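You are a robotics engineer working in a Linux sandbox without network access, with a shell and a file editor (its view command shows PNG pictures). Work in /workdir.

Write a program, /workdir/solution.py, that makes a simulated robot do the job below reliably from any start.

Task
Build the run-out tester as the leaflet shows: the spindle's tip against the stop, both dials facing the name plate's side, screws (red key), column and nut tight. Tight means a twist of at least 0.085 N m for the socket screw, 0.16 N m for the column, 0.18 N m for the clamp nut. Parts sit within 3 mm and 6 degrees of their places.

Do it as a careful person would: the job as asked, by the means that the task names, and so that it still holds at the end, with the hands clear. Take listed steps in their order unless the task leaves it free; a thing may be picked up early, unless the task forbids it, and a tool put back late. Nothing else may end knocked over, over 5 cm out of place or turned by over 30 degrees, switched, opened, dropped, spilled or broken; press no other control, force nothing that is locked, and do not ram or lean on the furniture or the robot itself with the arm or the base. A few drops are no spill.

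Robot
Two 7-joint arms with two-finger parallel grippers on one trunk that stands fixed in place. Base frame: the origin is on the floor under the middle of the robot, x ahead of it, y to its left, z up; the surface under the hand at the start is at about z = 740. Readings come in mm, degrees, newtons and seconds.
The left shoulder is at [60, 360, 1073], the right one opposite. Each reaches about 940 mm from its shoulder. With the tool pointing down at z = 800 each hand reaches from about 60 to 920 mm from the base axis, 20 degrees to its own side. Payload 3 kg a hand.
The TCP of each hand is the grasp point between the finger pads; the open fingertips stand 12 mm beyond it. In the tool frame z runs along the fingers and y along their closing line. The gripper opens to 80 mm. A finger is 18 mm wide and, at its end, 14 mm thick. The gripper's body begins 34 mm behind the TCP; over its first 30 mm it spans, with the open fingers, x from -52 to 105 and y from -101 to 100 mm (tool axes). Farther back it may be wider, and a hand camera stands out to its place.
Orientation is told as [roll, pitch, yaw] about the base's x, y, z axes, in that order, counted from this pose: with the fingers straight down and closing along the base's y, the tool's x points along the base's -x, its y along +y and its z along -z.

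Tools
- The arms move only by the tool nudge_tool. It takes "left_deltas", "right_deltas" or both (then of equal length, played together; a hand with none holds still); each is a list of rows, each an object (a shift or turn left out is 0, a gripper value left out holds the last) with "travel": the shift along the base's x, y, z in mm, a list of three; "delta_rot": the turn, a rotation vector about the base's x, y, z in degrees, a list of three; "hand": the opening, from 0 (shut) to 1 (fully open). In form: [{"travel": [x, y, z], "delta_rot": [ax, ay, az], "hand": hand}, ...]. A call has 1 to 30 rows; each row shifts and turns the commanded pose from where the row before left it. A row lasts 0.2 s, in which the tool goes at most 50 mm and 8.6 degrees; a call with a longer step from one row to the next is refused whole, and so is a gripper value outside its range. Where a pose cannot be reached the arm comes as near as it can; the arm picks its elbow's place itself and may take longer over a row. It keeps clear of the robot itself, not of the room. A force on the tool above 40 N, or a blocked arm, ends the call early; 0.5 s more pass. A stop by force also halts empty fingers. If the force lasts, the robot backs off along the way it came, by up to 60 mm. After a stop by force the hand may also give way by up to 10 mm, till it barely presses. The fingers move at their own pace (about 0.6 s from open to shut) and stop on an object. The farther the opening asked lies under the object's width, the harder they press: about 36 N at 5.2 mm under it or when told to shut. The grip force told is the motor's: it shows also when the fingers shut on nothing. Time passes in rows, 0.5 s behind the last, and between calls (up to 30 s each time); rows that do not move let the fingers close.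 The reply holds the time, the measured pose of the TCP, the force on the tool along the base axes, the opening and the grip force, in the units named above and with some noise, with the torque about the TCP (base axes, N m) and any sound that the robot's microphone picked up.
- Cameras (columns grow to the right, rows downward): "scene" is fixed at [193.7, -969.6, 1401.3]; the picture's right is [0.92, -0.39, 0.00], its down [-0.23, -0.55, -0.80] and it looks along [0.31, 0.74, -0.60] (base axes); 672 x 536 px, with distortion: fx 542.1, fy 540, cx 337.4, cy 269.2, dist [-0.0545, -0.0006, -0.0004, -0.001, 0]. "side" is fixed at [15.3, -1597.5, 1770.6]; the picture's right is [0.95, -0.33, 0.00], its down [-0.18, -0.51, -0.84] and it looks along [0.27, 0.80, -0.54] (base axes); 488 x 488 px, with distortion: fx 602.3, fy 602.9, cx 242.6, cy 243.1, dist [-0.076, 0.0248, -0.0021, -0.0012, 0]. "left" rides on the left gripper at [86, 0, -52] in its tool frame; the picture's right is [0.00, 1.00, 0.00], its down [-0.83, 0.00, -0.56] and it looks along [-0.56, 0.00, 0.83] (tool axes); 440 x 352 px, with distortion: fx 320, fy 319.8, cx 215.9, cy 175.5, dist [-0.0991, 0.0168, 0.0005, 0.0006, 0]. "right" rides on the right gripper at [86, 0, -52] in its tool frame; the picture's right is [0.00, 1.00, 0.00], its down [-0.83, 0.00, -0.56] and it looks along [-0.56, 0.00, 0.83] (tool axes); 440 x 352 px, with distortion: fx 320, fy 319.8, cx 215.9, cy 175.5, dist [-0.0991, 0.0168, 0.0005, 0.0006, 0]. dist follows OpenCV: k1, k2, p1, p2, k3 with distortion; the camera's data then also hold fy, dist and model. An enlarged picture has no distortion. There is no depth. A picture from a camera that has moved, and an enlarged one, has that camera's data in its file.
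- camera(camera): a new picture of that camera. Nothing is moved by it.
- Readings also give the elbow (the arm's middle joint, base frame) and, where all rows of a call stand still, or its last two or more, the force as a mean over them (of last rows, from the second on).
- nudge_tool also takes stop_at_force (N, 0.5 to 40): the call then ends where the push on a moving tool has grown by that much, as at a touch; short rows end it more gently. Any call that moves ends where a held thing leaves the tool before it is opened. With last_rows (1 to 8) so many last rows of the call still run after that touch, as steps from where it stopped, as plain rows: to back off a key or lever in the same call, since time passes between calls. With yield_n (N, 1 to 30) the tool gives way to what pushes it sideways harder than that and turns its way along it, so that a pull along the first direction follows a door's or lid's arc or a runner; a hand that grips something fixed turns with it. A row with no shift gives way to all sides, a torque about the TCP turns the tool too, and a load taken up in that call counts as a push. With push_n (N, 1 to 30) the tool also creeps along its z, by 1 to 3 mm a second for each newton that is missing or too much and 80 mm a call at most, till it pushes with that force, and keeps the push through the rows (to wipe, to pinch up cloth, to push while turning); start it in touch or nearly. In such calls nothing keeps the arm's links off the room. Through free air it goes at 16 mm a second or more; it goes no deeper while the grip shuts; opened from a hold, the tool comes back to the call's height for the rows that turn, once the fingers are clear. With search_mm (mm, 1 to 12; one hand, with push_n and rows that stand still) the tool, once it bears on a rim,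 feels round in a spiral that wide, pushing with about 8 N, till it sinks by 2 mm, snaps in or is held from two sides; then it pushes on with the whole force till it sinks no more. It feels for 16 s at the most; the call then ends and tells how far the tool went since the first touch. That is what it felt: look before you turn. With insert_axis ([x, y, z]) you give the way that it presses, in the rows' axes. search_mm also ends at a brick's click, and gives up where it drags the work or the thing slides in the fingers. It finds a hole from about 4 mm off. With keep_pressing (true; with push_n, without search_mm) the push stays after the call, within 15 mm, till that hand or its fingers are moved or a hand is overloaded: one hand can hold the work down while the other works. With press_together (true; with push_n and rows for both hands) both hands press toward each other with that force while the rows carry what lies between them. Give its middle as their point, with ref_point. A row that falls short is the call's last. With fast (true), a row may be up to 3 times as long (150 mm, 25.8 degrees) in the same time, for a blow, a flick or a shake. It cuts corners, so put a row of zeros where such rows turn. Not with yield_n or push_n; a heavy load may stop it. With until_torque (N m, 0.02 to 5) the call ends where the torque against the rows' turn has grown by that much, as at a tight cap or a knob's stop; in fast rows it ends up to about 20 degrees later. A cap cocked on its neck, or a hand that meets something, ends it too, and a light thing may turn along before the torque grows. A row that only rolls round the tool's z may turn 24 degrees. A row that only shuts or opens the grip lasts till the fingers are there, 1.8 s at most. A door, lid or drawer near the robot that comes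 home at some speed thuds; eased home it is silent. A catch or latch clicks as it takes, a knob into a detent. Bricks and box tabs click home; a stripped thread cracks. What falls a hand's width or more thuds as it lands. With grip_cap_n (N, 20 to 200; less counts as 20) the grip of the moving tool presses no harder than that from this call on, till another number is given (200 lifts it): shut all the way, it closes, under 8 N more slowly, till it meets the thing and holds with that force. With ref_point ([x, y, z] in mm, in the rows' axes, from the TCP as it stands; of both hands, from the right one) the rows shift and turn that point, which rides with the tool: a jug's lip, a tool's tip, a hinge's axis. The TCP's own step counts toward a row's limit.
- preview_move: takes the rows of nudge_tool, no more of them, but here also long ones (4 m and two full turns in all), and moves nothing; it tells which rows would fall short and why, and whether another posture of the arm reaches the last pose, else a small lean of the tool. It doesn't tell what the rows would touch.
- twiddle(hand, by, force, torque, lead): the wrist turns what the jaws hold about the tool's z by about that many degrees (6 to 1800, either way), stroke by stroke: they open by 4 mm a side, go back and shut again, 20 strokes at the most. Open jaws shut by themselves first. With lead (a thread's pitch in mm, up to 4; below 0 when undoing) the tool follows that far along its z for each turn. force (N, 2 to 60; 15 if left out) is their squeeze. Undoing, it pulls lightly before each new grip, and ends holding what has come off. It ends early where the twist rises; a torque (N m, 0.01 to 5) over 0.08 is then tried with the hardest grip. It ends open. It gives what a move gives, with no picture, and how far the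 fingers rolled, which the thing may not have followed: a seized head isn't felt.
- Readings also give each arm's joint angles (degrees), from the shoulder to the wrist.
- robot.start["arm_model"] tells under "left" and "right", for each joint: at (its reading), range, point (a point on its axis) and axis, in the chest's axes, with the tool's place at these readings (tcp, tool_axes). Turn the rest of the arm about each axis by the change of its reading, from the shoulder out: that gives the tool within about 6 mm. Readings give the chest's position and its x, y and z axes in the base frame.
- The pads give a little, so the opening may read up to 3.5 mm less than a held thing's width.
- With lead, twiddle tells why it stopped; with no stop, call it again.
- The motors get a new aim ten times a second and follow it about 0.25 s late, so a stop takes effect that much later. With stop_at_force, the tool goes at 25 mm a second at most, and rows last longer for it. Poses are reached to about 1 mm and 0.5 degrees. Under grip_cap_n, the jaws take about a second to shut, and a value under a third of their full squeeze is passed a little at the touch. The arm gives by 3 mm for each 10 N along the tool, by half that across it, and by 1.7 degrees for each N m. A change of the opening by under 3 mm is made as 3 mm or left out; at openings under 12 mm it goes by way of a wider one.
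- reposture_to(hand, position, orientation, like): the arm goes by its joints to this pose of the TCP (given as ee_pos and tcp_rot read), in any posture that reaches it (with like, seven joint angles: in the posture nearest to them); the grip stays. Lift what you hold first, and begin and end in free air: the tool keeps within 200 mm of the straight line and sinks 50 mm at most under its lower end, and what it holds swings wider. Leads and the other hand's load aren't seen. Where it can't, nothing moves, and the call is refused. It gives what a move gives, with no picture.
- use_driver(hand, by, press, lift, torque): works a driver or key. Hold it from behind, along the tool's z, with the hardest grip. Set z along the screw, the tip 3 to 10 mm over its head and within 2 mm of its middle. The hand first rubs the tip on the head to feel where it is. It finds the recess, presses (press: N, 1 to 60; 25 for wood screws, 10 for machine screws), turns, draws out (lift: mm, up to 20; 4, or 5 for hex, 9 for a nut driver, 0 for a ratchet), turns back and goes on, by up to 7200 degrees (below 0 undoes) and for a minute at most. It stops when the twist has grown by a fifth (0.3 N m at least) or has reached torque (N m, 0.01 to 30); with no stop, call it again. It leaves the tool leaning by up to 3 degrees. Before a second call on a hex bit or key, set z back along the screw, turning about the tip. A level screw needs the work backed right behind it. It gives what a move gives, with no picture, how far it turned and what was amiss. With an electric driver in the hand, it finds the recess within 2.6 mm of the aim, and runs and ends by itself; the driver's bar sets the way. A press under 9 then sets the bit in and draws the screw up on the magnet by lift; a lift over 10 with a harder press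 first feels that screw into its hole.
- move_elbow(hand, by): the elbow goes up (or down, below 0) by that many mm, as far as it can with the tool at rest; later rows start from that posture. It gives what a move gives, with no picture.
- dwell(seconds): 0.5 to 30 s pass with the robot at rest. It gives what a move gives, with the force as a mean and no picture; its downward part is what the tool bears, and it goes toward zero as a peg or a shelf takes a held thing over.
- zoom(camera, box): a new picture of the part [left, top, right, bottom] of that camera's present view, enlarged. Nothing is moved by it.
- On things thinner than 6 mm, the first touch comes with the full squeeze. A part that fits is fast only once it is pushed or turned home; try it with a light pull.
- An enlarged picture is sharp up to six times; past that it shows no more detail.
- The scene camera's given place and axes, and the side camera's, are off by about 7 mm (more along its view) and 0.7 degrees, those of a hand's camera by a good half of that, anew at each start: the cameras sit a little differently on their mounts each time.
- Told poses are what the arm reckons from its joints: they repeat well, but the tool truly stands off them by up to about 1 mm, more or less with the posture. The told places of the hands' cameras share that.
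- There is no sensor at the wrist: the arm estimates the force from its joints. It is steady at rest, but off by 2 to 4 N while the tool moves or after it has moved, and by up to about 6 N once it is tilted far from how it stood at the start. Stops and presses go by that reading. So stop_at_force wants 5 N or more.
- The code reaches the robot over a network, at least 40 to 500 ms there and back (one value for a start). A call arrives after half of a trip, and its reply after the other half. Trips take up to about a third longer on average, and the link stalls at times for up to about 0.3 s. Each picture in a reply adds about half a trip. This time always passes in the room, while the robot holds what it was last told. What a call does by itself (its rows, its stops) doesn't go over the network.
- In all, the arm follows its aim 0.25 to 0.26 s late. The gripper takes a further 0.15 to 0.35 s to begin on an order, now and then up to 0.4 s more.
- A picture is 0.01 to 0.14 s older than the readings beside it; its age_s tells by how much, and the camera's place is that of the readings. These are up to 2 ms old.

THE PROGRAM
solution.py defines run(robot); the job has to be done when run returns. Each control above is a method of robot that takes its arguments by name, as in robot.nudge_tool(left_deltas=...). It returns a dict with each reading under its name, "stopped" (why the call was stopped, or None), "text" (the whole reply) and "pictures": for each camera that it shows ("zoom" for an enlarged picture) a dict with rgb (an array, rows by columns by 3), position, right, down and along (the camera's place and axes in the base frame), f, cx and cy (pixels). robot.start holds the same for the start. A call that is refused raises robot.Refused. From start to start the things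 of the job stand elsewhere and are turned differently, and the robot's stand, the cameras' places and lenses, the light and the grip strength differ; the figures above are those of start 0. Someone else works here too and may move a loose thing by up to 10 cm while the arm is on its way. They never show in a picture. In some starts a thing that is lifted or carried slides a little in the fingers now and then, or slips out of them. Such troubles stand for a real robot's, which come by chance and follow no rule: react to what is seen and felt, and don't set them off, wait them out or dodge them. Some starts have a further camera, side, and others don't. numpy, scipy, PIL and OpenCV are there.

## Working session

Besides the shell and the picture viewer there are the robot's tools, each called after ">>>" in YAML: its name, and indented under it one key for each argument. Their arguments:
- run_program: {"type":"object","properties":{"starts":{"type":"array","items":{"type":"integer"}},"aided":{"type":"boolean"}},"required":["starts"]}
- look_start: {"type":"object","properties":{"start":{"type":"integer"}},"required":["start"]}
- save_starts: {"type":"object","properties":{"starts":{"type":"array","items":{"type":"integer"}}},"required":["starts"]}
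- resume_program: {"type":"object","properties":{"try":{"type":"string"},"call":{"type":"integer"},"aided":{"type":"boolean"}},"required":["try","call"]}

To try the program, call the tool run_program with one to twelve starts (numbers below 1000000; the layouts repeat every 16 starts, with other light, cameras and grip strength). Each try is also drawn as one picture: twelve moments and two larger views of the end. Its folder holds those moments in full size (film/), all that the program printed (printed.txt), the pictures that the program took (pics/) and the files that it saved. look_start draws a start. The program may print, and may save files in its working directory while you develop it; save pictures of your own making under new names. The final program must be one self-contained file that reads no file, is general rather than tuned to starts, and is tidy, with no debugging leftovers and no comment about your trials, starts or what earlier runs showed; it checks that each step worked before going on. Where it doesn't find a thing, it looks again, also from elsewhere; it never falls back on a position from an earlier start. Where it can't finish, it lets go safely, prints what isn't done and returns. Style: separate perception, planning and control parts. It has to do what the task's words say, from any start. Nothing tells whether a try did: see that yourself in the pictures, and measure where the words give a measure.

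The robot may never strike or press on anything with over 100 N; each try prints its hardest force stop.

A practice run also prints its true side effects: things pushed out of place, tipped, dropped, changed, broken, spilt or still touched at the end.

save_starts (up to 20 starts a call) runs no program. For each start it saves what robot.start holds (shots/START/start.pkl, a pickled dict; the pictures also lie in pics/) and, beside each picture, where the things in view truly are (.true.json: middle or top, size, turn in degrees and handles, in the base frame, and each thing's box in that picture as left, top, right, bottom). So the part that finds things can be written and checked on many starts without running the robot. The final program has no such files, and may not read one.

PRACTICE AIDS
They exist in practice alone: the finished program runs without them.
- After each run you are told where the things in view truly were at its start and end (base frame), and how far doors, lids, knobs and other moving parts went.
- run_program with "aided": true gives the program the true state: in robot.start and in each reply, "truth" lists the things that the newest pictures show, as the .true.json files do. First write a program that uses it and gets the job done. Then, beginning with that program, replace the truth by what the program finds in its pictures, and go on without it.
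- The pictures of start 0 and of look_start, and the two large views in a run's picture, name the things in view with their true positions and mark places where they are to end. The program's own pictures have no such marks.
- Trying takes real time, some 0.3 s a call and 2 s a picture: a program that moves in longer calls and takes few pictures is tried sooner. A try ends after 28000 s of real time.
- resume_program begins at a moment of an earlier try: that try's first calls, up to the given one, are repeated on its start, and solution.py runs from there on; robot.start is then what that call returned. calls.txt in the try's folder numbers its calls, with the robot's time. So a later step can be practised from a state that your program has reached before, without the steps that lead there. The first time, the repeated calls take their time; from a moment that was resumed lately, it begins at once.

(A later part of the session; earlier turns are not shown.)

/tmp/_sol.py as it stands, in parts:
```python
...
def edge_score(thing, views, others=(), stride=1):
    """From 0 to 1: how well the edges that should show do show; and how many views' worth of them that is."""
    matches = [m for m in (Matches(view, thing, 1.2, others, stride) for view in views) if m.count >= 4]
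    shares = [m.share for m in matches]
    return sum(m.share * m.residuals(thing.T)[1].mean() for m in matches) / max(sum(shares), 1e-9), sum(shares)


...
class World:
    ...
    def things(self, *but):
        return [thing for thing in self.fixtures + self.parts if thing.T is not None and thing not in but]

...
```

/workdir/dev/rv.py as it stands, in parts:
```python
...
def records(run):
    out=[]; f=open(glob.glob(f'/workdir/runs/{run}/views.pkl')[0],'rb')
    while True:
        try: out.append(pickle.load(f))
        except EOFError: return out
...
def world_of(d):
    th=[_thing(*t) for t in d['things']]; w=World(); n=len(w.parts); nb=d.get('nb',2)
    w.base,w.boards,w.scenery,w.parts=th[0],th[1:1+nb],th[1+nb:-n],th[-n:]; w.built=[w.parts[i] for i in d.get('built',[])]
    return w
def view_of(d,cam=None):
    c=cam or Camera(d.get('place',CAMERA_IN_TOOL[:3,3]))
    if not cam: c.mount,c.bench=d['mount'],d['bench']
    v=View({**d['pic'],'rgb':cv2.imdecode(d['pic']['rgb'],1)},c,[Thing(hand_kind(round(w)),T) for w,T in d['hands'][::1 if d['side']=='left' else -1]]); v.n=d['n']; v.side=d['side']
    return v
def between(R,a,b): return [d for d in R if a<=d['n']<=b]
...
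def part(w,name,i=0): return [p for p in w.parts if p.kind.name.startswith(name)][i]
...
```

```bash
cd /workdir; sed -n '253,268p;317,368p;426,500p' runs/041_start100/log.txt | cut -c1-210 | grep -v "refit\|offset"
```

```text
[543 t841 c97] ===== put spindle 35min
[549 t848 c98] confirm spindle True 1.11 None [594.0, 362.7, 769.9] z[0.04, -1.0, 0.02] yaw3
[549 t848 c98] plan spindle 1.0 l w8 o20 lean14 c0.2 G[3.0, 0.0, 77.0] | l w8 o20 lean15 c0.5 G[3.0, 0.0, 77.0]
[553 t855 c98] sight 0.77 [-0.8 -0.1  0.3] 0.3
[556 t859 c98] gripped w 7.0 missed [0.6 0.  0.2] F [-1.1  1.1  1.1]
[558 t861 c98] in_hand 0.44 [0.5, -0.0, 0.0] [ 0.   0.4 -0. ]
[564 t867 c99] in_hand 0.63 [-0.1, 0.1, -0.2] [-0.   2.1 -0. ]
[567 t871 c99] lowered [0.5 0.3 1.1] [ 0.3 -0.2  0.4] F [-2.7  4.4  4. ]
[576 t883 c99] shows spindle True 0.58
[576 t883 c99] ===== finish spindle 36min
[576 t883 c99] pusher ('left', '[535.0, 63.2, 798.7] z[-0.0, 0.0, -1.0] yaw-171')
[739 t1156 c111] ===== put sleeve 46min
[745 t1165 c112] confirm sleeve True 0.95 None [528.4, -273.4, 775.0] z[-0.0, -0.0, 1.0] yaw140
[745 t1165 c113] plan sleeve 0.5 r w28 o40 lean0 c0.0 G[0.0, 0.0, 48.0] | r w28 o40 lean0 c0.2 G[0.0, 0.0, 48.0]
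[749 t1169 c113] sight 0.96 [-0.1  0.6 -0.6] 0.3
[752 t1173 c113] gripped w 27.6 missed [ 0.3 -0.5  0.1] F [-0.1 -0.6  2. ]
[754 t1174 c113] in_hand 0.59 [0.0, 0.2, -0.4] [-0.1 -0.4  0. ]
[754 t1174 c140] pass_on 5.4 r w28 o35 lean0 c0.0 G[0.0, -0.0, 48.0] | l w28 o40 lean0 c0.2 G[0.0, 0.0, 48.0] | HO lean90 [540. 180. 900.]
[760 t1210 c140] in_hand 0.66 [-0.3, -0.3, -0.5] [ 0.2  0.9 -0. ]
[763 t1213 c140] sight 0.70 [-0.6 -1.6 -0.7] 0.8
[766 t1218 c140] gripped w 27.1 missed [ 0.4 -0.1 -0.1] F [-0.6  2.5  0.2]
[771 t1225 c140] in_hand 0.65 [0.2, -0.1, -0.1] [-0.1  0.1 -0. ]
[771 t1225 c165] pass_on 6.6 l w28 o35 lean90 c0.0 G[1.0, 0.0, 48.0] | r w28 o40 lean0 c0.2 G[0.0, 0.0, 48.0] | HO lean90 [ 540. -180.  900.]
[776 t1255 c165] in_hand 0.63 [-0.3, 0.1, -0.0] [-0.2 -3.2 -0. ]
[779 t1259 c165] sight 1.03 [-0.3  0.6  0. ] 1.7
[782 t1263 c165] gripped w 26.8 missed [0.2 0.1 0.2] F [1.1 1.7 0.2]
[787 t1271 c165] in_hand 0.55 [-0.1, 0.0, -0.4] [-0.2  1.1  0. ]
[787 t1271 c189] pass_on 5.4 r w28 o35 lean92 c0.0 G[0.0, -0.0, 48.0] | l w28 o40 lean0 c0.2 G[0.0, 0.0, 48.0] | HO lean90 [540. -90. 940.]
[791 t1301 c189] in_hand 0.56 [0.8, -0.0, -0.5] [ 0.  -0.3 -0. ]
[794 t1305 c190] sight 1.12 [-0.7 -0.9 -1.6] 1.1
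[797 t1309 c190] gripped w 26.8 missed [-0.7  0.2  0.1] F [-2.4  2.6  1.5]
[802 t1316 c190] in_hand 0.64 [0.6, -0.1, 0.9] [-0.  -0.2  0. ]
[809 t1327 c190] in_hand 0.63 [0.2, 0.2, -0.3] [ 0.1 -0.3 -0. ]
[813 t1339 c190] lowered [-0.1  0.1  1.1] [-0.   0.   0.1] F [-1.9  1.4  5.5]
[817 t1343 c190] shows sleeve True 0.61
[817 t1343 c190] ===== put gauge arm 55min
[823 t1354 c191] confirm gauge arm True 1.48 None [398.8, -187.2, 766.7] z[-0.0, -0.0, 1.0] yaw177
[823 t1354 c193] plan gauge arm 3.4 r w20 o32 lean15 c0.1 G[-29.0, -70.0, 12.0] | r w20 o32 lean15 c0.5 G[-29.0, -70.0, 12.0]
[827 t1362 c193] sight 1.39 [-0.2 -0.3  0.2] 0.2
[830 t1367 c193] gripped w 19.6 missed [ 0.2  1.3 -0.1] F [-0.6 -0.2  1.9]
[832 t1368 c193] in_hand 0.75 [-0.4, 0.2, -0.0] [-0.2 -0.2  0.5]
[837 t1373 c193] in_hand 0.67 [-0.1, -0.3, -0.3] [ 0.  -0.6 -0. ]
[840 t1379 c193]     nudge_tool r 19 {'stop_at_force': 8.0} F [0.0, -0.4, -1.3] Tz 0.07 w 19.6 z 858.9 yaw -171 :: stopped in row 10 (right hand): FORCE; 
[841 t1396 c193]     nudge_tool r 3 {'push_n': 12, 'search_mm': 4, 'insert_axis': [0, 0, -1]} F [-1.0, 0.1, 5.5] Tz -0.06 w 19.6 z 856.3 yaw -175 :: the right tool went since the first touch: [0.8, -2.9, -1.9]
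[842 t1413 c193]     nudge_tool r 3 {'push_n': 12, 'search_mm': 4, 'insert_axis': [0, 0, -1]} F [-1.0, -1.2, 7.1] Tz 0.01 w 19.6 z 855.3 yaw -175 :: the right tool went since the first touch: [0.3, 0.7, -1.2]
[843 t1430 c193]     nudge_tool r 3 {'push_n': 12, 'search_mm': 4, 'insert_axis': [0, 0, -1]} F [1.0, -1.1, 6.3] Tz 0.23 w 19.6 z 854.1 yaw -171 :: the right tool went since the first touch: [0.3, -0.1, -1.0]
[844 t1431 c193]   ! lower the gauge arm did not go in
[844 t1431 c193]   ! put the gauge arm did not go in
[844 t1431 c193] ===== put gauge arm 60min
[848 t1432 c194] in_hand 0.61 [-0.6, 0.2, -0.6] [ 1.4  6.1 -0.2]
[852 t1436 c195] in_hand 0.67 [0.0, 0.1, 0.1] [ 0.1  0.  -0.1]
[855 t1442 c195] lowered [0.2 0.7 0.7] [0.  0.  0.2] F [-2.8 -1.4  1.3]
[859 t1446 c195] shows gauge arm True 0.67
[1035 t1743 c204] ===== put dial 79min
[1043 t1755 c205] confirm dial True 1.02 None [667.0, -94.9, 750.6] z[0.72, -0.7, -0.0] yaw46
[1043 t1755 c209] plan dial 5.3 r w8 o20 lean15 c0.1 G[2.0, 8.0, -37.0] | l w18 o30 lean0 c0.0 G[0.0, 0.0, 12.0] | HO lean52 [540. -90. 860.]
[1048 t1766 c209] sight 0.69 [-0.1  0.5  0.5] 1.4
[1051 t1771 c209] gripped w 6.8 missed [-0.  -0.8  1.3] F [-2.7 -1.   4.3]
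[1053 t1772 c210] in_hand 0.25 [-0.0, 0.0, 0.0] [0. 0. 0.]
[1058 t1782 c211] in_hand 0.21 [-0.0, 0.0, 0.0] [0. 0. 0.]
[1061 t1785 c211] sight 0.83 [-0.7  1.3 -0.3] 1.6
[1064 t1790 c211] gripped w 18.0 missed [ 0.3 -0.2  0.1] F [-1.9  0.8 -1.7]
[1069 t1796 c211] in_hand 0.49 [1.1, -0.1, -0.3] [ 0.3 -0.3 -0.1]
[1075 t1803 c211] in_hand 0.45 [-0.4, -0.1, -0.0] [ 0.1 -0.  -0.2]
[1078 t1810 c211]     nudge_tool l 24 {'stop_at_force': 8.0} F [-0.7, 2.5, 0.0] Tz 0.03 w 18.0 z 897.0 yaw -172 :: stopped in row 15 (left hand): FORCE; 
[1079 t1814 c211]     nudge_tool l 3 {'push_n': 12, 'search_mm': 4, 'insert_axis': [0, 0, -1]} F [-0.3, 0.3, 0.0] Tz 0.12 w 18.0 z 874.9 yaw -172 :: the left tool went since the first touch: [1.5, -0.6, -21.9] 
[1080 t1820 c211]     nudge_tool l 3 {'push_n': 12, 'search_mm': 4, 'insert_axis': [0, 0, -1]} F [-1.7, 0.0, 0.9] Tz 0.11 w 18.0 z 875.1 yaw -173 :: the left tool went since the first touch: [-0.2, 1.8, 0.3] | 
[1080 t1820 c211] lowered [0.8 1.3 1.7] [-0.7 -0.2 -1.1] F [-1.7  0.   0.9]
[1084 t1824 c211] shows dial True 0.59
[1084 t1824 c211] ===== put dial 82min
[1090 t1834 c212] confirm dial True 1.07 None [284.4, -131.4, 749.1] z[-0.59, -0.81, -0.0] yaw144
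[1090 t1834 c217] plan dial 5.3 r w8 o20 lean15 c0.3 G[0.0, -6.0, -39.0] | l w18 o30 lean0 c0.0 G[0.0, 0.0, 12.0] | HO lean58 [540. -90. 900.]
[1094 t1843 c217] sight 0.61 [-0.3  0.7 -0.2] 0.4
[1097 t1847 c217] gripped w 6.8 missed [-0.  -0.8  0.5] F [-0.1  0.1  1.6]
[1099 t1848 c218] in_hand 0.28 [-0.0, 0.0, 0.0] [0. 0. 0.]
[1103 t1854 c218] in_hand 0.22 [-0.0, 0.0, 0.0] [0. 0. 0.]
[1106 t1858 c219]   ! alarm the dial is not where it was
[1106 t1858 c219]   ! sight the dial is not where it was
[1106 t1858 c219]   ! put the dial is not where it was
[1106 t1858 c219] ===== put dial 83min
[1106 t1858 c221] pass_on 4.0 r w8 o15 lean58 c0.0 G[-0.0, -6.0, -39.0] | l w18 o30 lean0 c0.0 G[0.0, 0.0, 12.0] | HO lean58 [540. -90. 900.]
[1110 t1865 c221] in_hand 0.22 [-0.0, 0.0, 0.0] [0. 0. 0.]
[1113 t1869 c222] alarm waived dial
[1113 t1869 c222] sight -0.13 [0. 0. 0.] 0.0
[1115 t1872 c222]     nudge_tool l 7 {'stop_at_force': 10.0} F [-2.4, 3.5, -0.1] Tz 0.32 w 30.0 z 932.3 yaw -180 :: stopped in row 5 (left hand): FORCE; 
[1116 t1873 c222]   ! close_in the dial was missed
[1116 t1873 c222]   ! put the dial was missed
[1123 t1886 c222]     nudge_tool r 8 {'stop_at_force': 6.0} F [-1.0, 1.0, 1.8] Tz -0.01 w 6.9 z 757.4 yaw -10 :: stopped in row 8 (right hand): FORCE; 
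[1131 t1894 c222] shows end stop True 0.74
[1134 t1897 c222] shows dial True 0.59
[1134 t1897 c222] ===== put dial 85min
[1139 t1903 c223] confirm dial True 1.14 None [596.9, -53.3, 750.5] z[0.98, -0.18, 0.0] yaw-100
[1139 t1903 c228] plan dial 4.7 r w8 o20 lean0 c0.0 G[0.0, -3.0, -37.0] | l w18 o30 lean0 c0.0 G[0.0, 0.0, 5.0] | HO lean52 [540. -90. 860.]
[1144 t1913 c228] sight 1.01 [ 0.2  0.3 -0.5] 1.0
[1147 t1917 c228] gripped w 6.8 missed [-0.3 -0.2 -0.5] F [-0.6  0.3  1.7]
[1149 t1918 c229] in_hand 0.18 [0.0, -0.0, 0.0] [0. 0. 0.]
[1154 t1927 c229] in_hand 0.19 [0.0, -0.0, 0.0] [0. 0. 0.]
[1157 t1932 c229] sight 1.06 [-0.2  1.7 -0.1] 1.0
[1160 t1936 c229] gripped w 18.0 missed [-0.2 -0.1  0.6] F [-0.2  1.8  0.2]
[1165 t1943 c229] in_hand 0.52 [0.4, 0.1, -0.9] [ 0.4 -0.2 -0. ]
[1171 t1947 c230] in_hand 0.43 [0.4, -0.0, -0.2] [-0.1 -0.   0.1]
[1174 t1955 c230]     nudge_tool l 24 {'stop_at_force': 8.0} F [-0.7, 1.0, -1.2] Tz 0.02 w 18.0 z 868.0 yaw 9 :: stopped in row 24 (left hand): FORCE; 
[1175 t1962 c230]     nudge_tool l 3 {'push_n': 12, 'search_mm': 4, 'insert_axis': [0, 0, -1]} F [0.2, -0.5, 0.2] Tz 0.11 w 18.0 z 867.7 yaw 9 :: the left tool went since the first touch: [-2.2, 0.2, -0.5] | st
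[1175 t1962 c230] lowered [-2.1 -0.   1.5] [-0.8 -0.9  0.1] F [ 0.2 -0.5  0.2]
[1179 t1965 c230] shows dial True 0.62
[1179 t1965 c230] ===== inspect  88min
[1184 t1969 c230] shows end stop True 0.71
[1187 t1970 c230] shows dial True 0.57
[1190 t1972 c231] shows dial True 0.64
[1193 t1974 c231] slid_by -1.14
[1194 t1977 c231] end MB 272 grip 36.0 base [450.3, 73.3, 761.9] z[0.0, -0.0, 1.0] yaw9
```

```bash
cd /workdir; cat dev/rv.py | head -80; cat src/25_leaflet.py
```

```text
"""Replay helpers for views.pkl of a run."""
import sys,time; sys.path.insert(0,'/workdir/dev'); from lib import *
S=load(); from sol import *
KINDS={k.name:k for k in PARTS+(BASE,VEE_BOARD,GAUGE_BOARD,LEAFLET)}
def records(run):
    out=[]; f=open(glob.glob(f'/workdir/runs/{run}/views.pkl')[0],'rb')
    while True:
        try: out.append(pickle.load(f))
        except EOFError: return out
def _thing(k,T): return Thing(KINDS[k] if isinstance(k,str) else Kind('rag',Shape(8,SOFT).solid(k),SOFT),T)
def world_of(d):
    th=[_thing(*t) for t in d['things']]; w=World(); n=len(w.parts); nb=d.get('nb',2)
    w.base,w.boards,w.scenery,w.parts=th[0],th[1:1+nb],th[1+nb:-n],th[-n:]; w.built=[w.parts[i] for i in d.get('built',[])]
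    return w
def view_of(d,cam=None):
    c=cam or Camera(d.get('place',CAMERA_IN_TOOL[:3,3]))
    if not cam: c.mount,c.bench=d['mount'],d['bench']
    v=View({**d['pic'],'rgb':cv2.imdecode(d['pic']['rgb'],1)},c,[Thing(hand_kind(round(w)),T) for w,T in d['hands'][::1 if d['side']=='left' else -1]]); v.n=d['n']; v.side=d['side']
    return v
def between(R,a,b): return [d for d in R if a<=d['n']<=b]
def evid(w,views,*but): return Evidence(views,[t for t in w.fixtures if t.kind.colour!=SOFT],w.known(*but))
def part(w,name,i=0): return [p for p in w.parts if p.kind.name.startswith(name)][i]
if __name__=='__main__':
    ims=[]
    for spec in sys.argv[1:]:   # run:a:b[:name[:i]]
        run,a,b,*nm=spec.split(':'); 
        for d in between(records(run),int(a),int(b)):
            w=world_of(d); v=view_of(d); th=[t for t in w.things() if t.kind.colour!=SOFT]
            if nm and nm[0]=='raw': im=v.rgb.copy()
            else: im=draw(v,[part(w,nm[0],int(nm[1]) if nm[1:] else 0)] if nm else th,1,th)
            cv2.putText(im,f"{run[-2:]}:{d['n']}",(3,14),0,0.5,(255,255,0)); ims.append(im)
    grid(ims,min(3,len(ims)) if len(ims)!=4 else 2)
# ======================================================================================
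# Models: what the leaflet shows
# ======================================================================================

@dataclass
class Thread:
    """A part's thread: how far it is screwed in, its pitch, and the twist (N m) at which it is tight.

    One that is turned by hand is gripped at grip_height, where it is width across, and tightened at pace degrees a row."""
    length: float
    pitch: float
    twist: float
    grip_height: float = None
    width: float = None
    pace: float = None

    @property
    def opening(self):
        return self.width + 8


@dataclass(eq=False)
class Seat:
    """Where a part goes, in the base's frame.

    entry: how far it is let down after it could first touch; mates: the kinds of parts that guide it;
    sag: how it leans under the gauge arm's weight till the nut is tight;
    finished: whether it has been tightened, or pushed home, where it needs that."""
    kind: Kind
    T: np.ndarray
    entry: float
    mates: tuple = ()
    thread: Thread = None
    sag: np.ndarray = None
    part: Thing = None
    finished: bool = False

    @property
    def by_hand(self):
        return bool(self.thread and self.thread.width)

    @property
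    def loose(self):
        """The part's pose before it is screwed in or pushed home."""
        return shifted(self.T, self.thread.length * Z if self.thread else 4.0 * X if self.kind is SPINDLE else 0)

    def poses(self):
        """The poses in which the part may be put in. The column's leave room for a first stroke beside the rod."""
        if self.kind is COLUMN:
            return [self.loose @ spin(Z, yaw) for yaw in (105, 120, 135, 285, 300, 315)]
        return same_poses(self.kind, self.loose)

    def rests(self, T):
        """The poses in which the part may stand once it has been let go of at T."""
        if self.thread:
            return [T] + [shifted(self.T, height * Z) for height in np.linspace(self.thread.length, 0, 4)]
        return [T] if self.sag is None else [self.T @ self.sag, self.T]


# The kind of part that shuts another in.
CAPTOR = {VEE: SCREW, ROD: ARM, SPINDLE: DIAL, COLUMN: SLEEVE, SLEEVE: ARM, ARM: WASHER, WASHER: NUT}


def leaflet_steps():
    """The seats of each of the leaflet's steps, in its order."""
    on_column = lambda z: pose((*COLUMN_XY, z))
    return [
        [Seat(VEE, pose((x, VEE_Y, -POCKET_DEPTH)), POCKET_DEPTH) for x in POCKET_XS],
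        [Seat(SCREW, pose((x, SCREW_Y, -11.6)), 9.4, (), Thread(6.0, 1.0, 0.085)) for x in POCKET_XS],
        [Seat(ROD, pose((*ROD_XY, -14)), 14), Seat(STOP, pose((*STOP_XY, -14)), 14)],
        [Seat(SPINDLE, pose((STOP_XY[0] + 6, VEE_Y, 27.66), frame(X, Z)), 6)],
        [Seat(COLUMN, on_column(0), 6.2, (), Thread(6.3, 1.5, 0.16, 67.5, 18, 20))],
        [Seat(SLEEVE, on_column(12), 82, (COLUMN,))],
        [Seat(ARM, on_column(62), 32, (COLUMN, ROD), sag=pose(1.75 * Z, turn(X, 7.2)))],
        [Seat(WASHER, on_column(74), 20, (COLUMN,), sag=pose((0, 0.8, 3.1), turn(X, 5.2)))],
        [Seat(NUT, on_column(82), 4.7, (COLUMN,), Thread(7.3, 1.25, 0.18, 18, 32.4, 4))],
        [Seat(DIAL, pose((x, VEE_Y, 100)), 42, (ARM,)) for x in (-29, 17)],
    ]
```

```bash
cd /workdir; cat > /tmp/t1.py <<'E'
import sys; sys.path.insert(0,'/workdir/dev')
from rv import *
R=records(sys.argv[1]); name=sys.argv[2]; a,b=int(sys.argv[3]),int(sys.argv[4])
for d in between(R,a,b):
    w=world_of(d); v=view_of(d); p=part(w,name)
    s,sh=edge_score(p,[v],w.things(p))
    if sh>0.15: print(d['n'],d['side'][0],f'{s:.2f} {sh:.2f} f{v.f[0]:.0f}',end=' | ')
E
python /tmp/t1.py 041_start100 spindle 566 1200
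```

```text
572 l 0.38 1.00 f320 | 573 l 0.32 1.00 f483 | 575 l 0.26 1.00 f320 | 576 l 0.33 1.00 f482 | 580 l 0.48 0.54 f320 | 605 r 0.30 0.86 f304 | 622 l 0.33 0.41 f320 | 623 l 0.30 0.25 f453 | 632 l 0.37 0.80 f383 | 638 l 0.41 0.89 f320 | 639 l 0.52 0.89 f360 | 738 l 0.35 0.76 f320 | 739 l 0.44 0.76 f364 | 763 l 0.19 0.24 f667 | 771 l 0.36 0.59 f534 | 791 r 0.13 0.36 f556 | 808 l 0.13 0.60 f320 | 836 r 0.17 0.36 f320 | 847 r 0.23 0.36 f320 | 851 r 0.26 0.38 f320 | 859 r 0.28 0.27 f295 | 861 r 0.11 0.54 f320 | 877 r 0.14 0.44 f320 | 920 r 0.15 0.86 f320 | 927 l 0.08 0.46 f320 | 928 l 0.12 0.23 f745 | 1031 l 0.14 0.41 f320 | 1032 l 0.13 0.21 f728 | 1058 r 0.28 0.91 f389 | 1103 r 0.26 0.38 f391 | 1110 r 0.27 0.37 f392 | 1130 r 0.20 0.34 f320 | 1131 r 0.14 0.17 f942 | 1133 r 0.16 0.30 f320 | 1134 r 0.10 0.30 f656 | 1154 r 0.27 0.91 f361 | 1170 l 0.18 0.19 f320 | 1183 l 0.06 0.34 f320 | 1184 l 0.03 0.19 f958 | 1186 l 0.05 0.27 f320 | 1187 l 0.03 0.27 f664 | 1189 l 0.06 0.29 f320 | 1192 l 0.08 0.30 f320 | 1193 l 0.12 0.30 f854 | 
```

```bash
cd /workdir; python dev/rv.py 041_start100:576:576:spindle 041_start100:639:639:spindle 041_start100:739:739:spindle 041_start100:808:808:spindle 041_start100:861:861:spindle 041_start100:920:920:spindle 041_start100:927:927:spindle 041_start100:1130:1130:spindle 041_start100:1193:1193:spindle
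```

```text
(no output)
```

View /tmp/m.png

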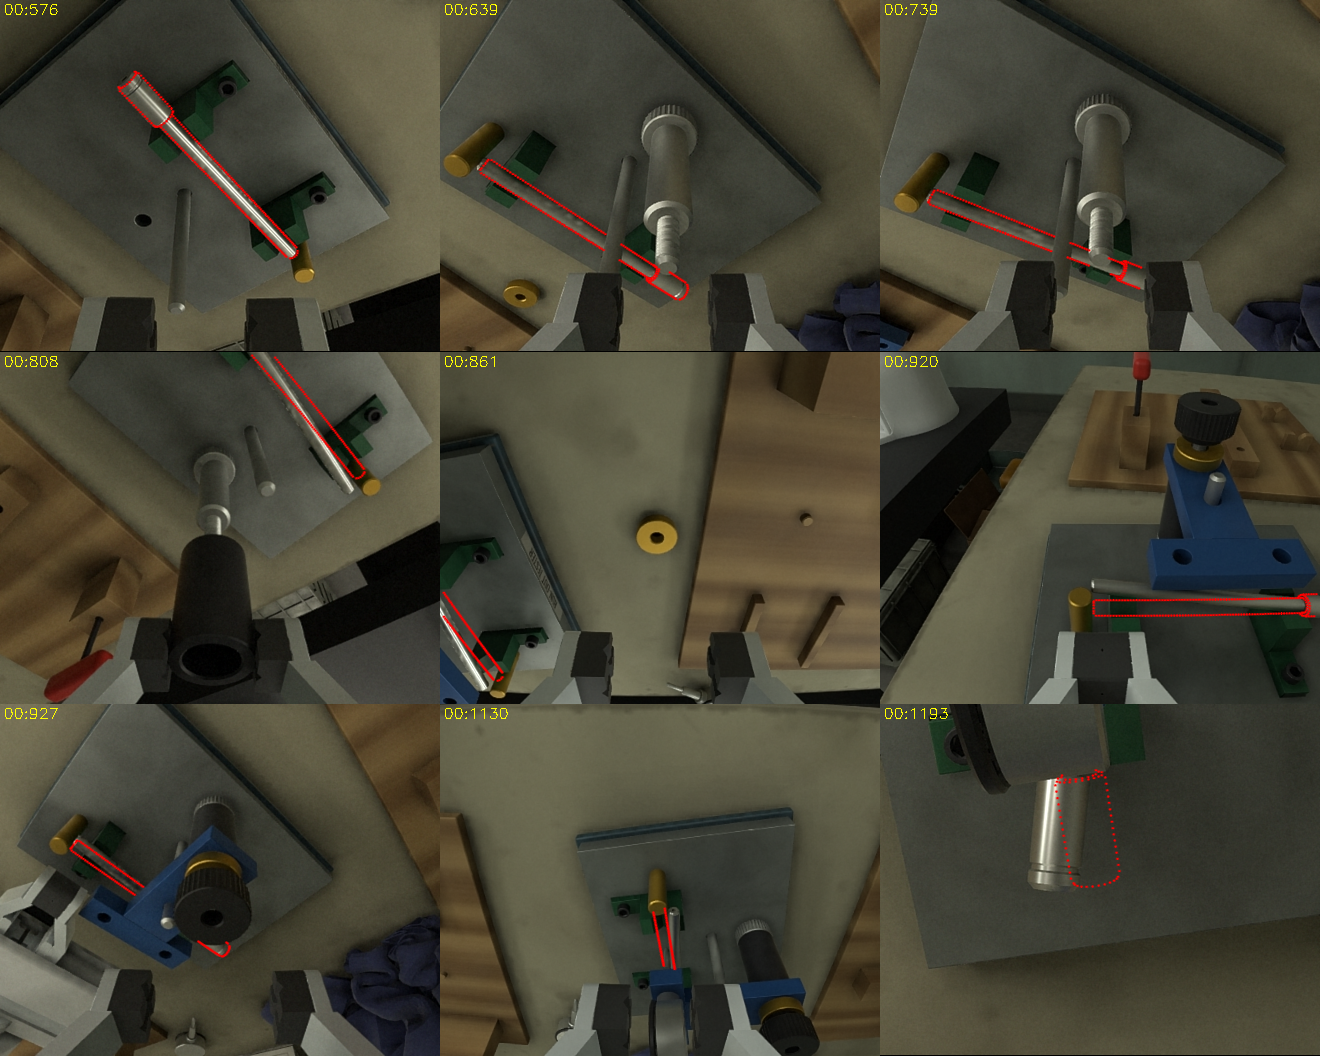

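```bash
cd /workdir; python dev/rv.py 041_start100:754:802:spindle; sed -n '317,344p' runs/041_start100/log.txt | grep -c .; sed -n '740,805p' runs/041_start100/calls.txt | cut -c1-110 | awk '{printf "%s; ", $0}' | cut -c1-3000
```

```text
28
740 1161.0 s reposture_to; 741 1161.1 s camera; 742 1161.3 s zoom; 743 1164.6 s reposture_to; 744 1164.7 s zoom; 745 1167.3 s nudge_tool; 746 1168.8 s reposture_to; 747 1169.0 s preview_move; 748 1169.1 s zoom; 749 1170.2 s nudge_tool; 750 1172.0 s nudge_tool; 751 1173.2 s nudge_tool; 752 1174.5 s nudge_tool; 753 1174.6 s zoom; 754 1202.7 s nudge_tool; 755 1204.0 s nudge_tool; 756 1206.7 s reposture_to; 757 1209.3 s reposture_to; 758 1210.1 s nudge_tool; 759 1210.2 s zoom; 760 1213.4 s reposture_to; 761 1213.5 s preview_move; 762 1213.6 s zoom; 763 1214.8 s nudge_tool; 764 1216.6 s nudge_tool; 765 1217.8 s nudge_tool; 766 1219.0 s nudge_tool; 767 1220.3 s nudge_tool; 768 1221.6 s nudge_tool; 769 1225.1 s reposture_to; 770 1225.2 s zoom; 771 1250.9 s nudge_tool; 772 1251.7 s nudge_tool; 773 1254.4 s reposture_to; 774 1255.4 s nudge_tool; 775 1255.5 s zoom; 776 1258.7 s reposture_to; 777 1258.8 s preview_move; 778 1258.9 s zoom; 779 1260.0 s nudge_tool; 780 1261.9 s nudge_tool; 781 1263.1 s nudge_tool; 782 1264.6 s nudge_tool; 783 1266.6 s nudge_tool; 784 1267.6 s nudge_tool; 785 1271.1 s reposture_to; 786 1271.2 s zoom; 787 1296.8 s nudge_tool; 788 1297.6 s nudge_tool; 789 1301.2 s reposture_to; 790 1301.4 s zoom; 791 1304.7 s reposture_to; 792 1304.9 s preview_move; 793 1305.0 s zoom; 794 1306.1 s nudge_tool; 795 1307.9 s nudge_tool; 796 1309.2 s nudge_tool; 797 1310.4 s nudge_tool; 798 1311.8 s nudge_tool; 799 1312.8 s nudge_tool; 800 1315.8 s reposture_to; 801 1315.9 s zoom; 802 1316.8 s nudge_tool; 803 1321.5 s reposture_to; 804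 1325.7 s reposture_to; 805 1326.7 s nudge_tool; 
```

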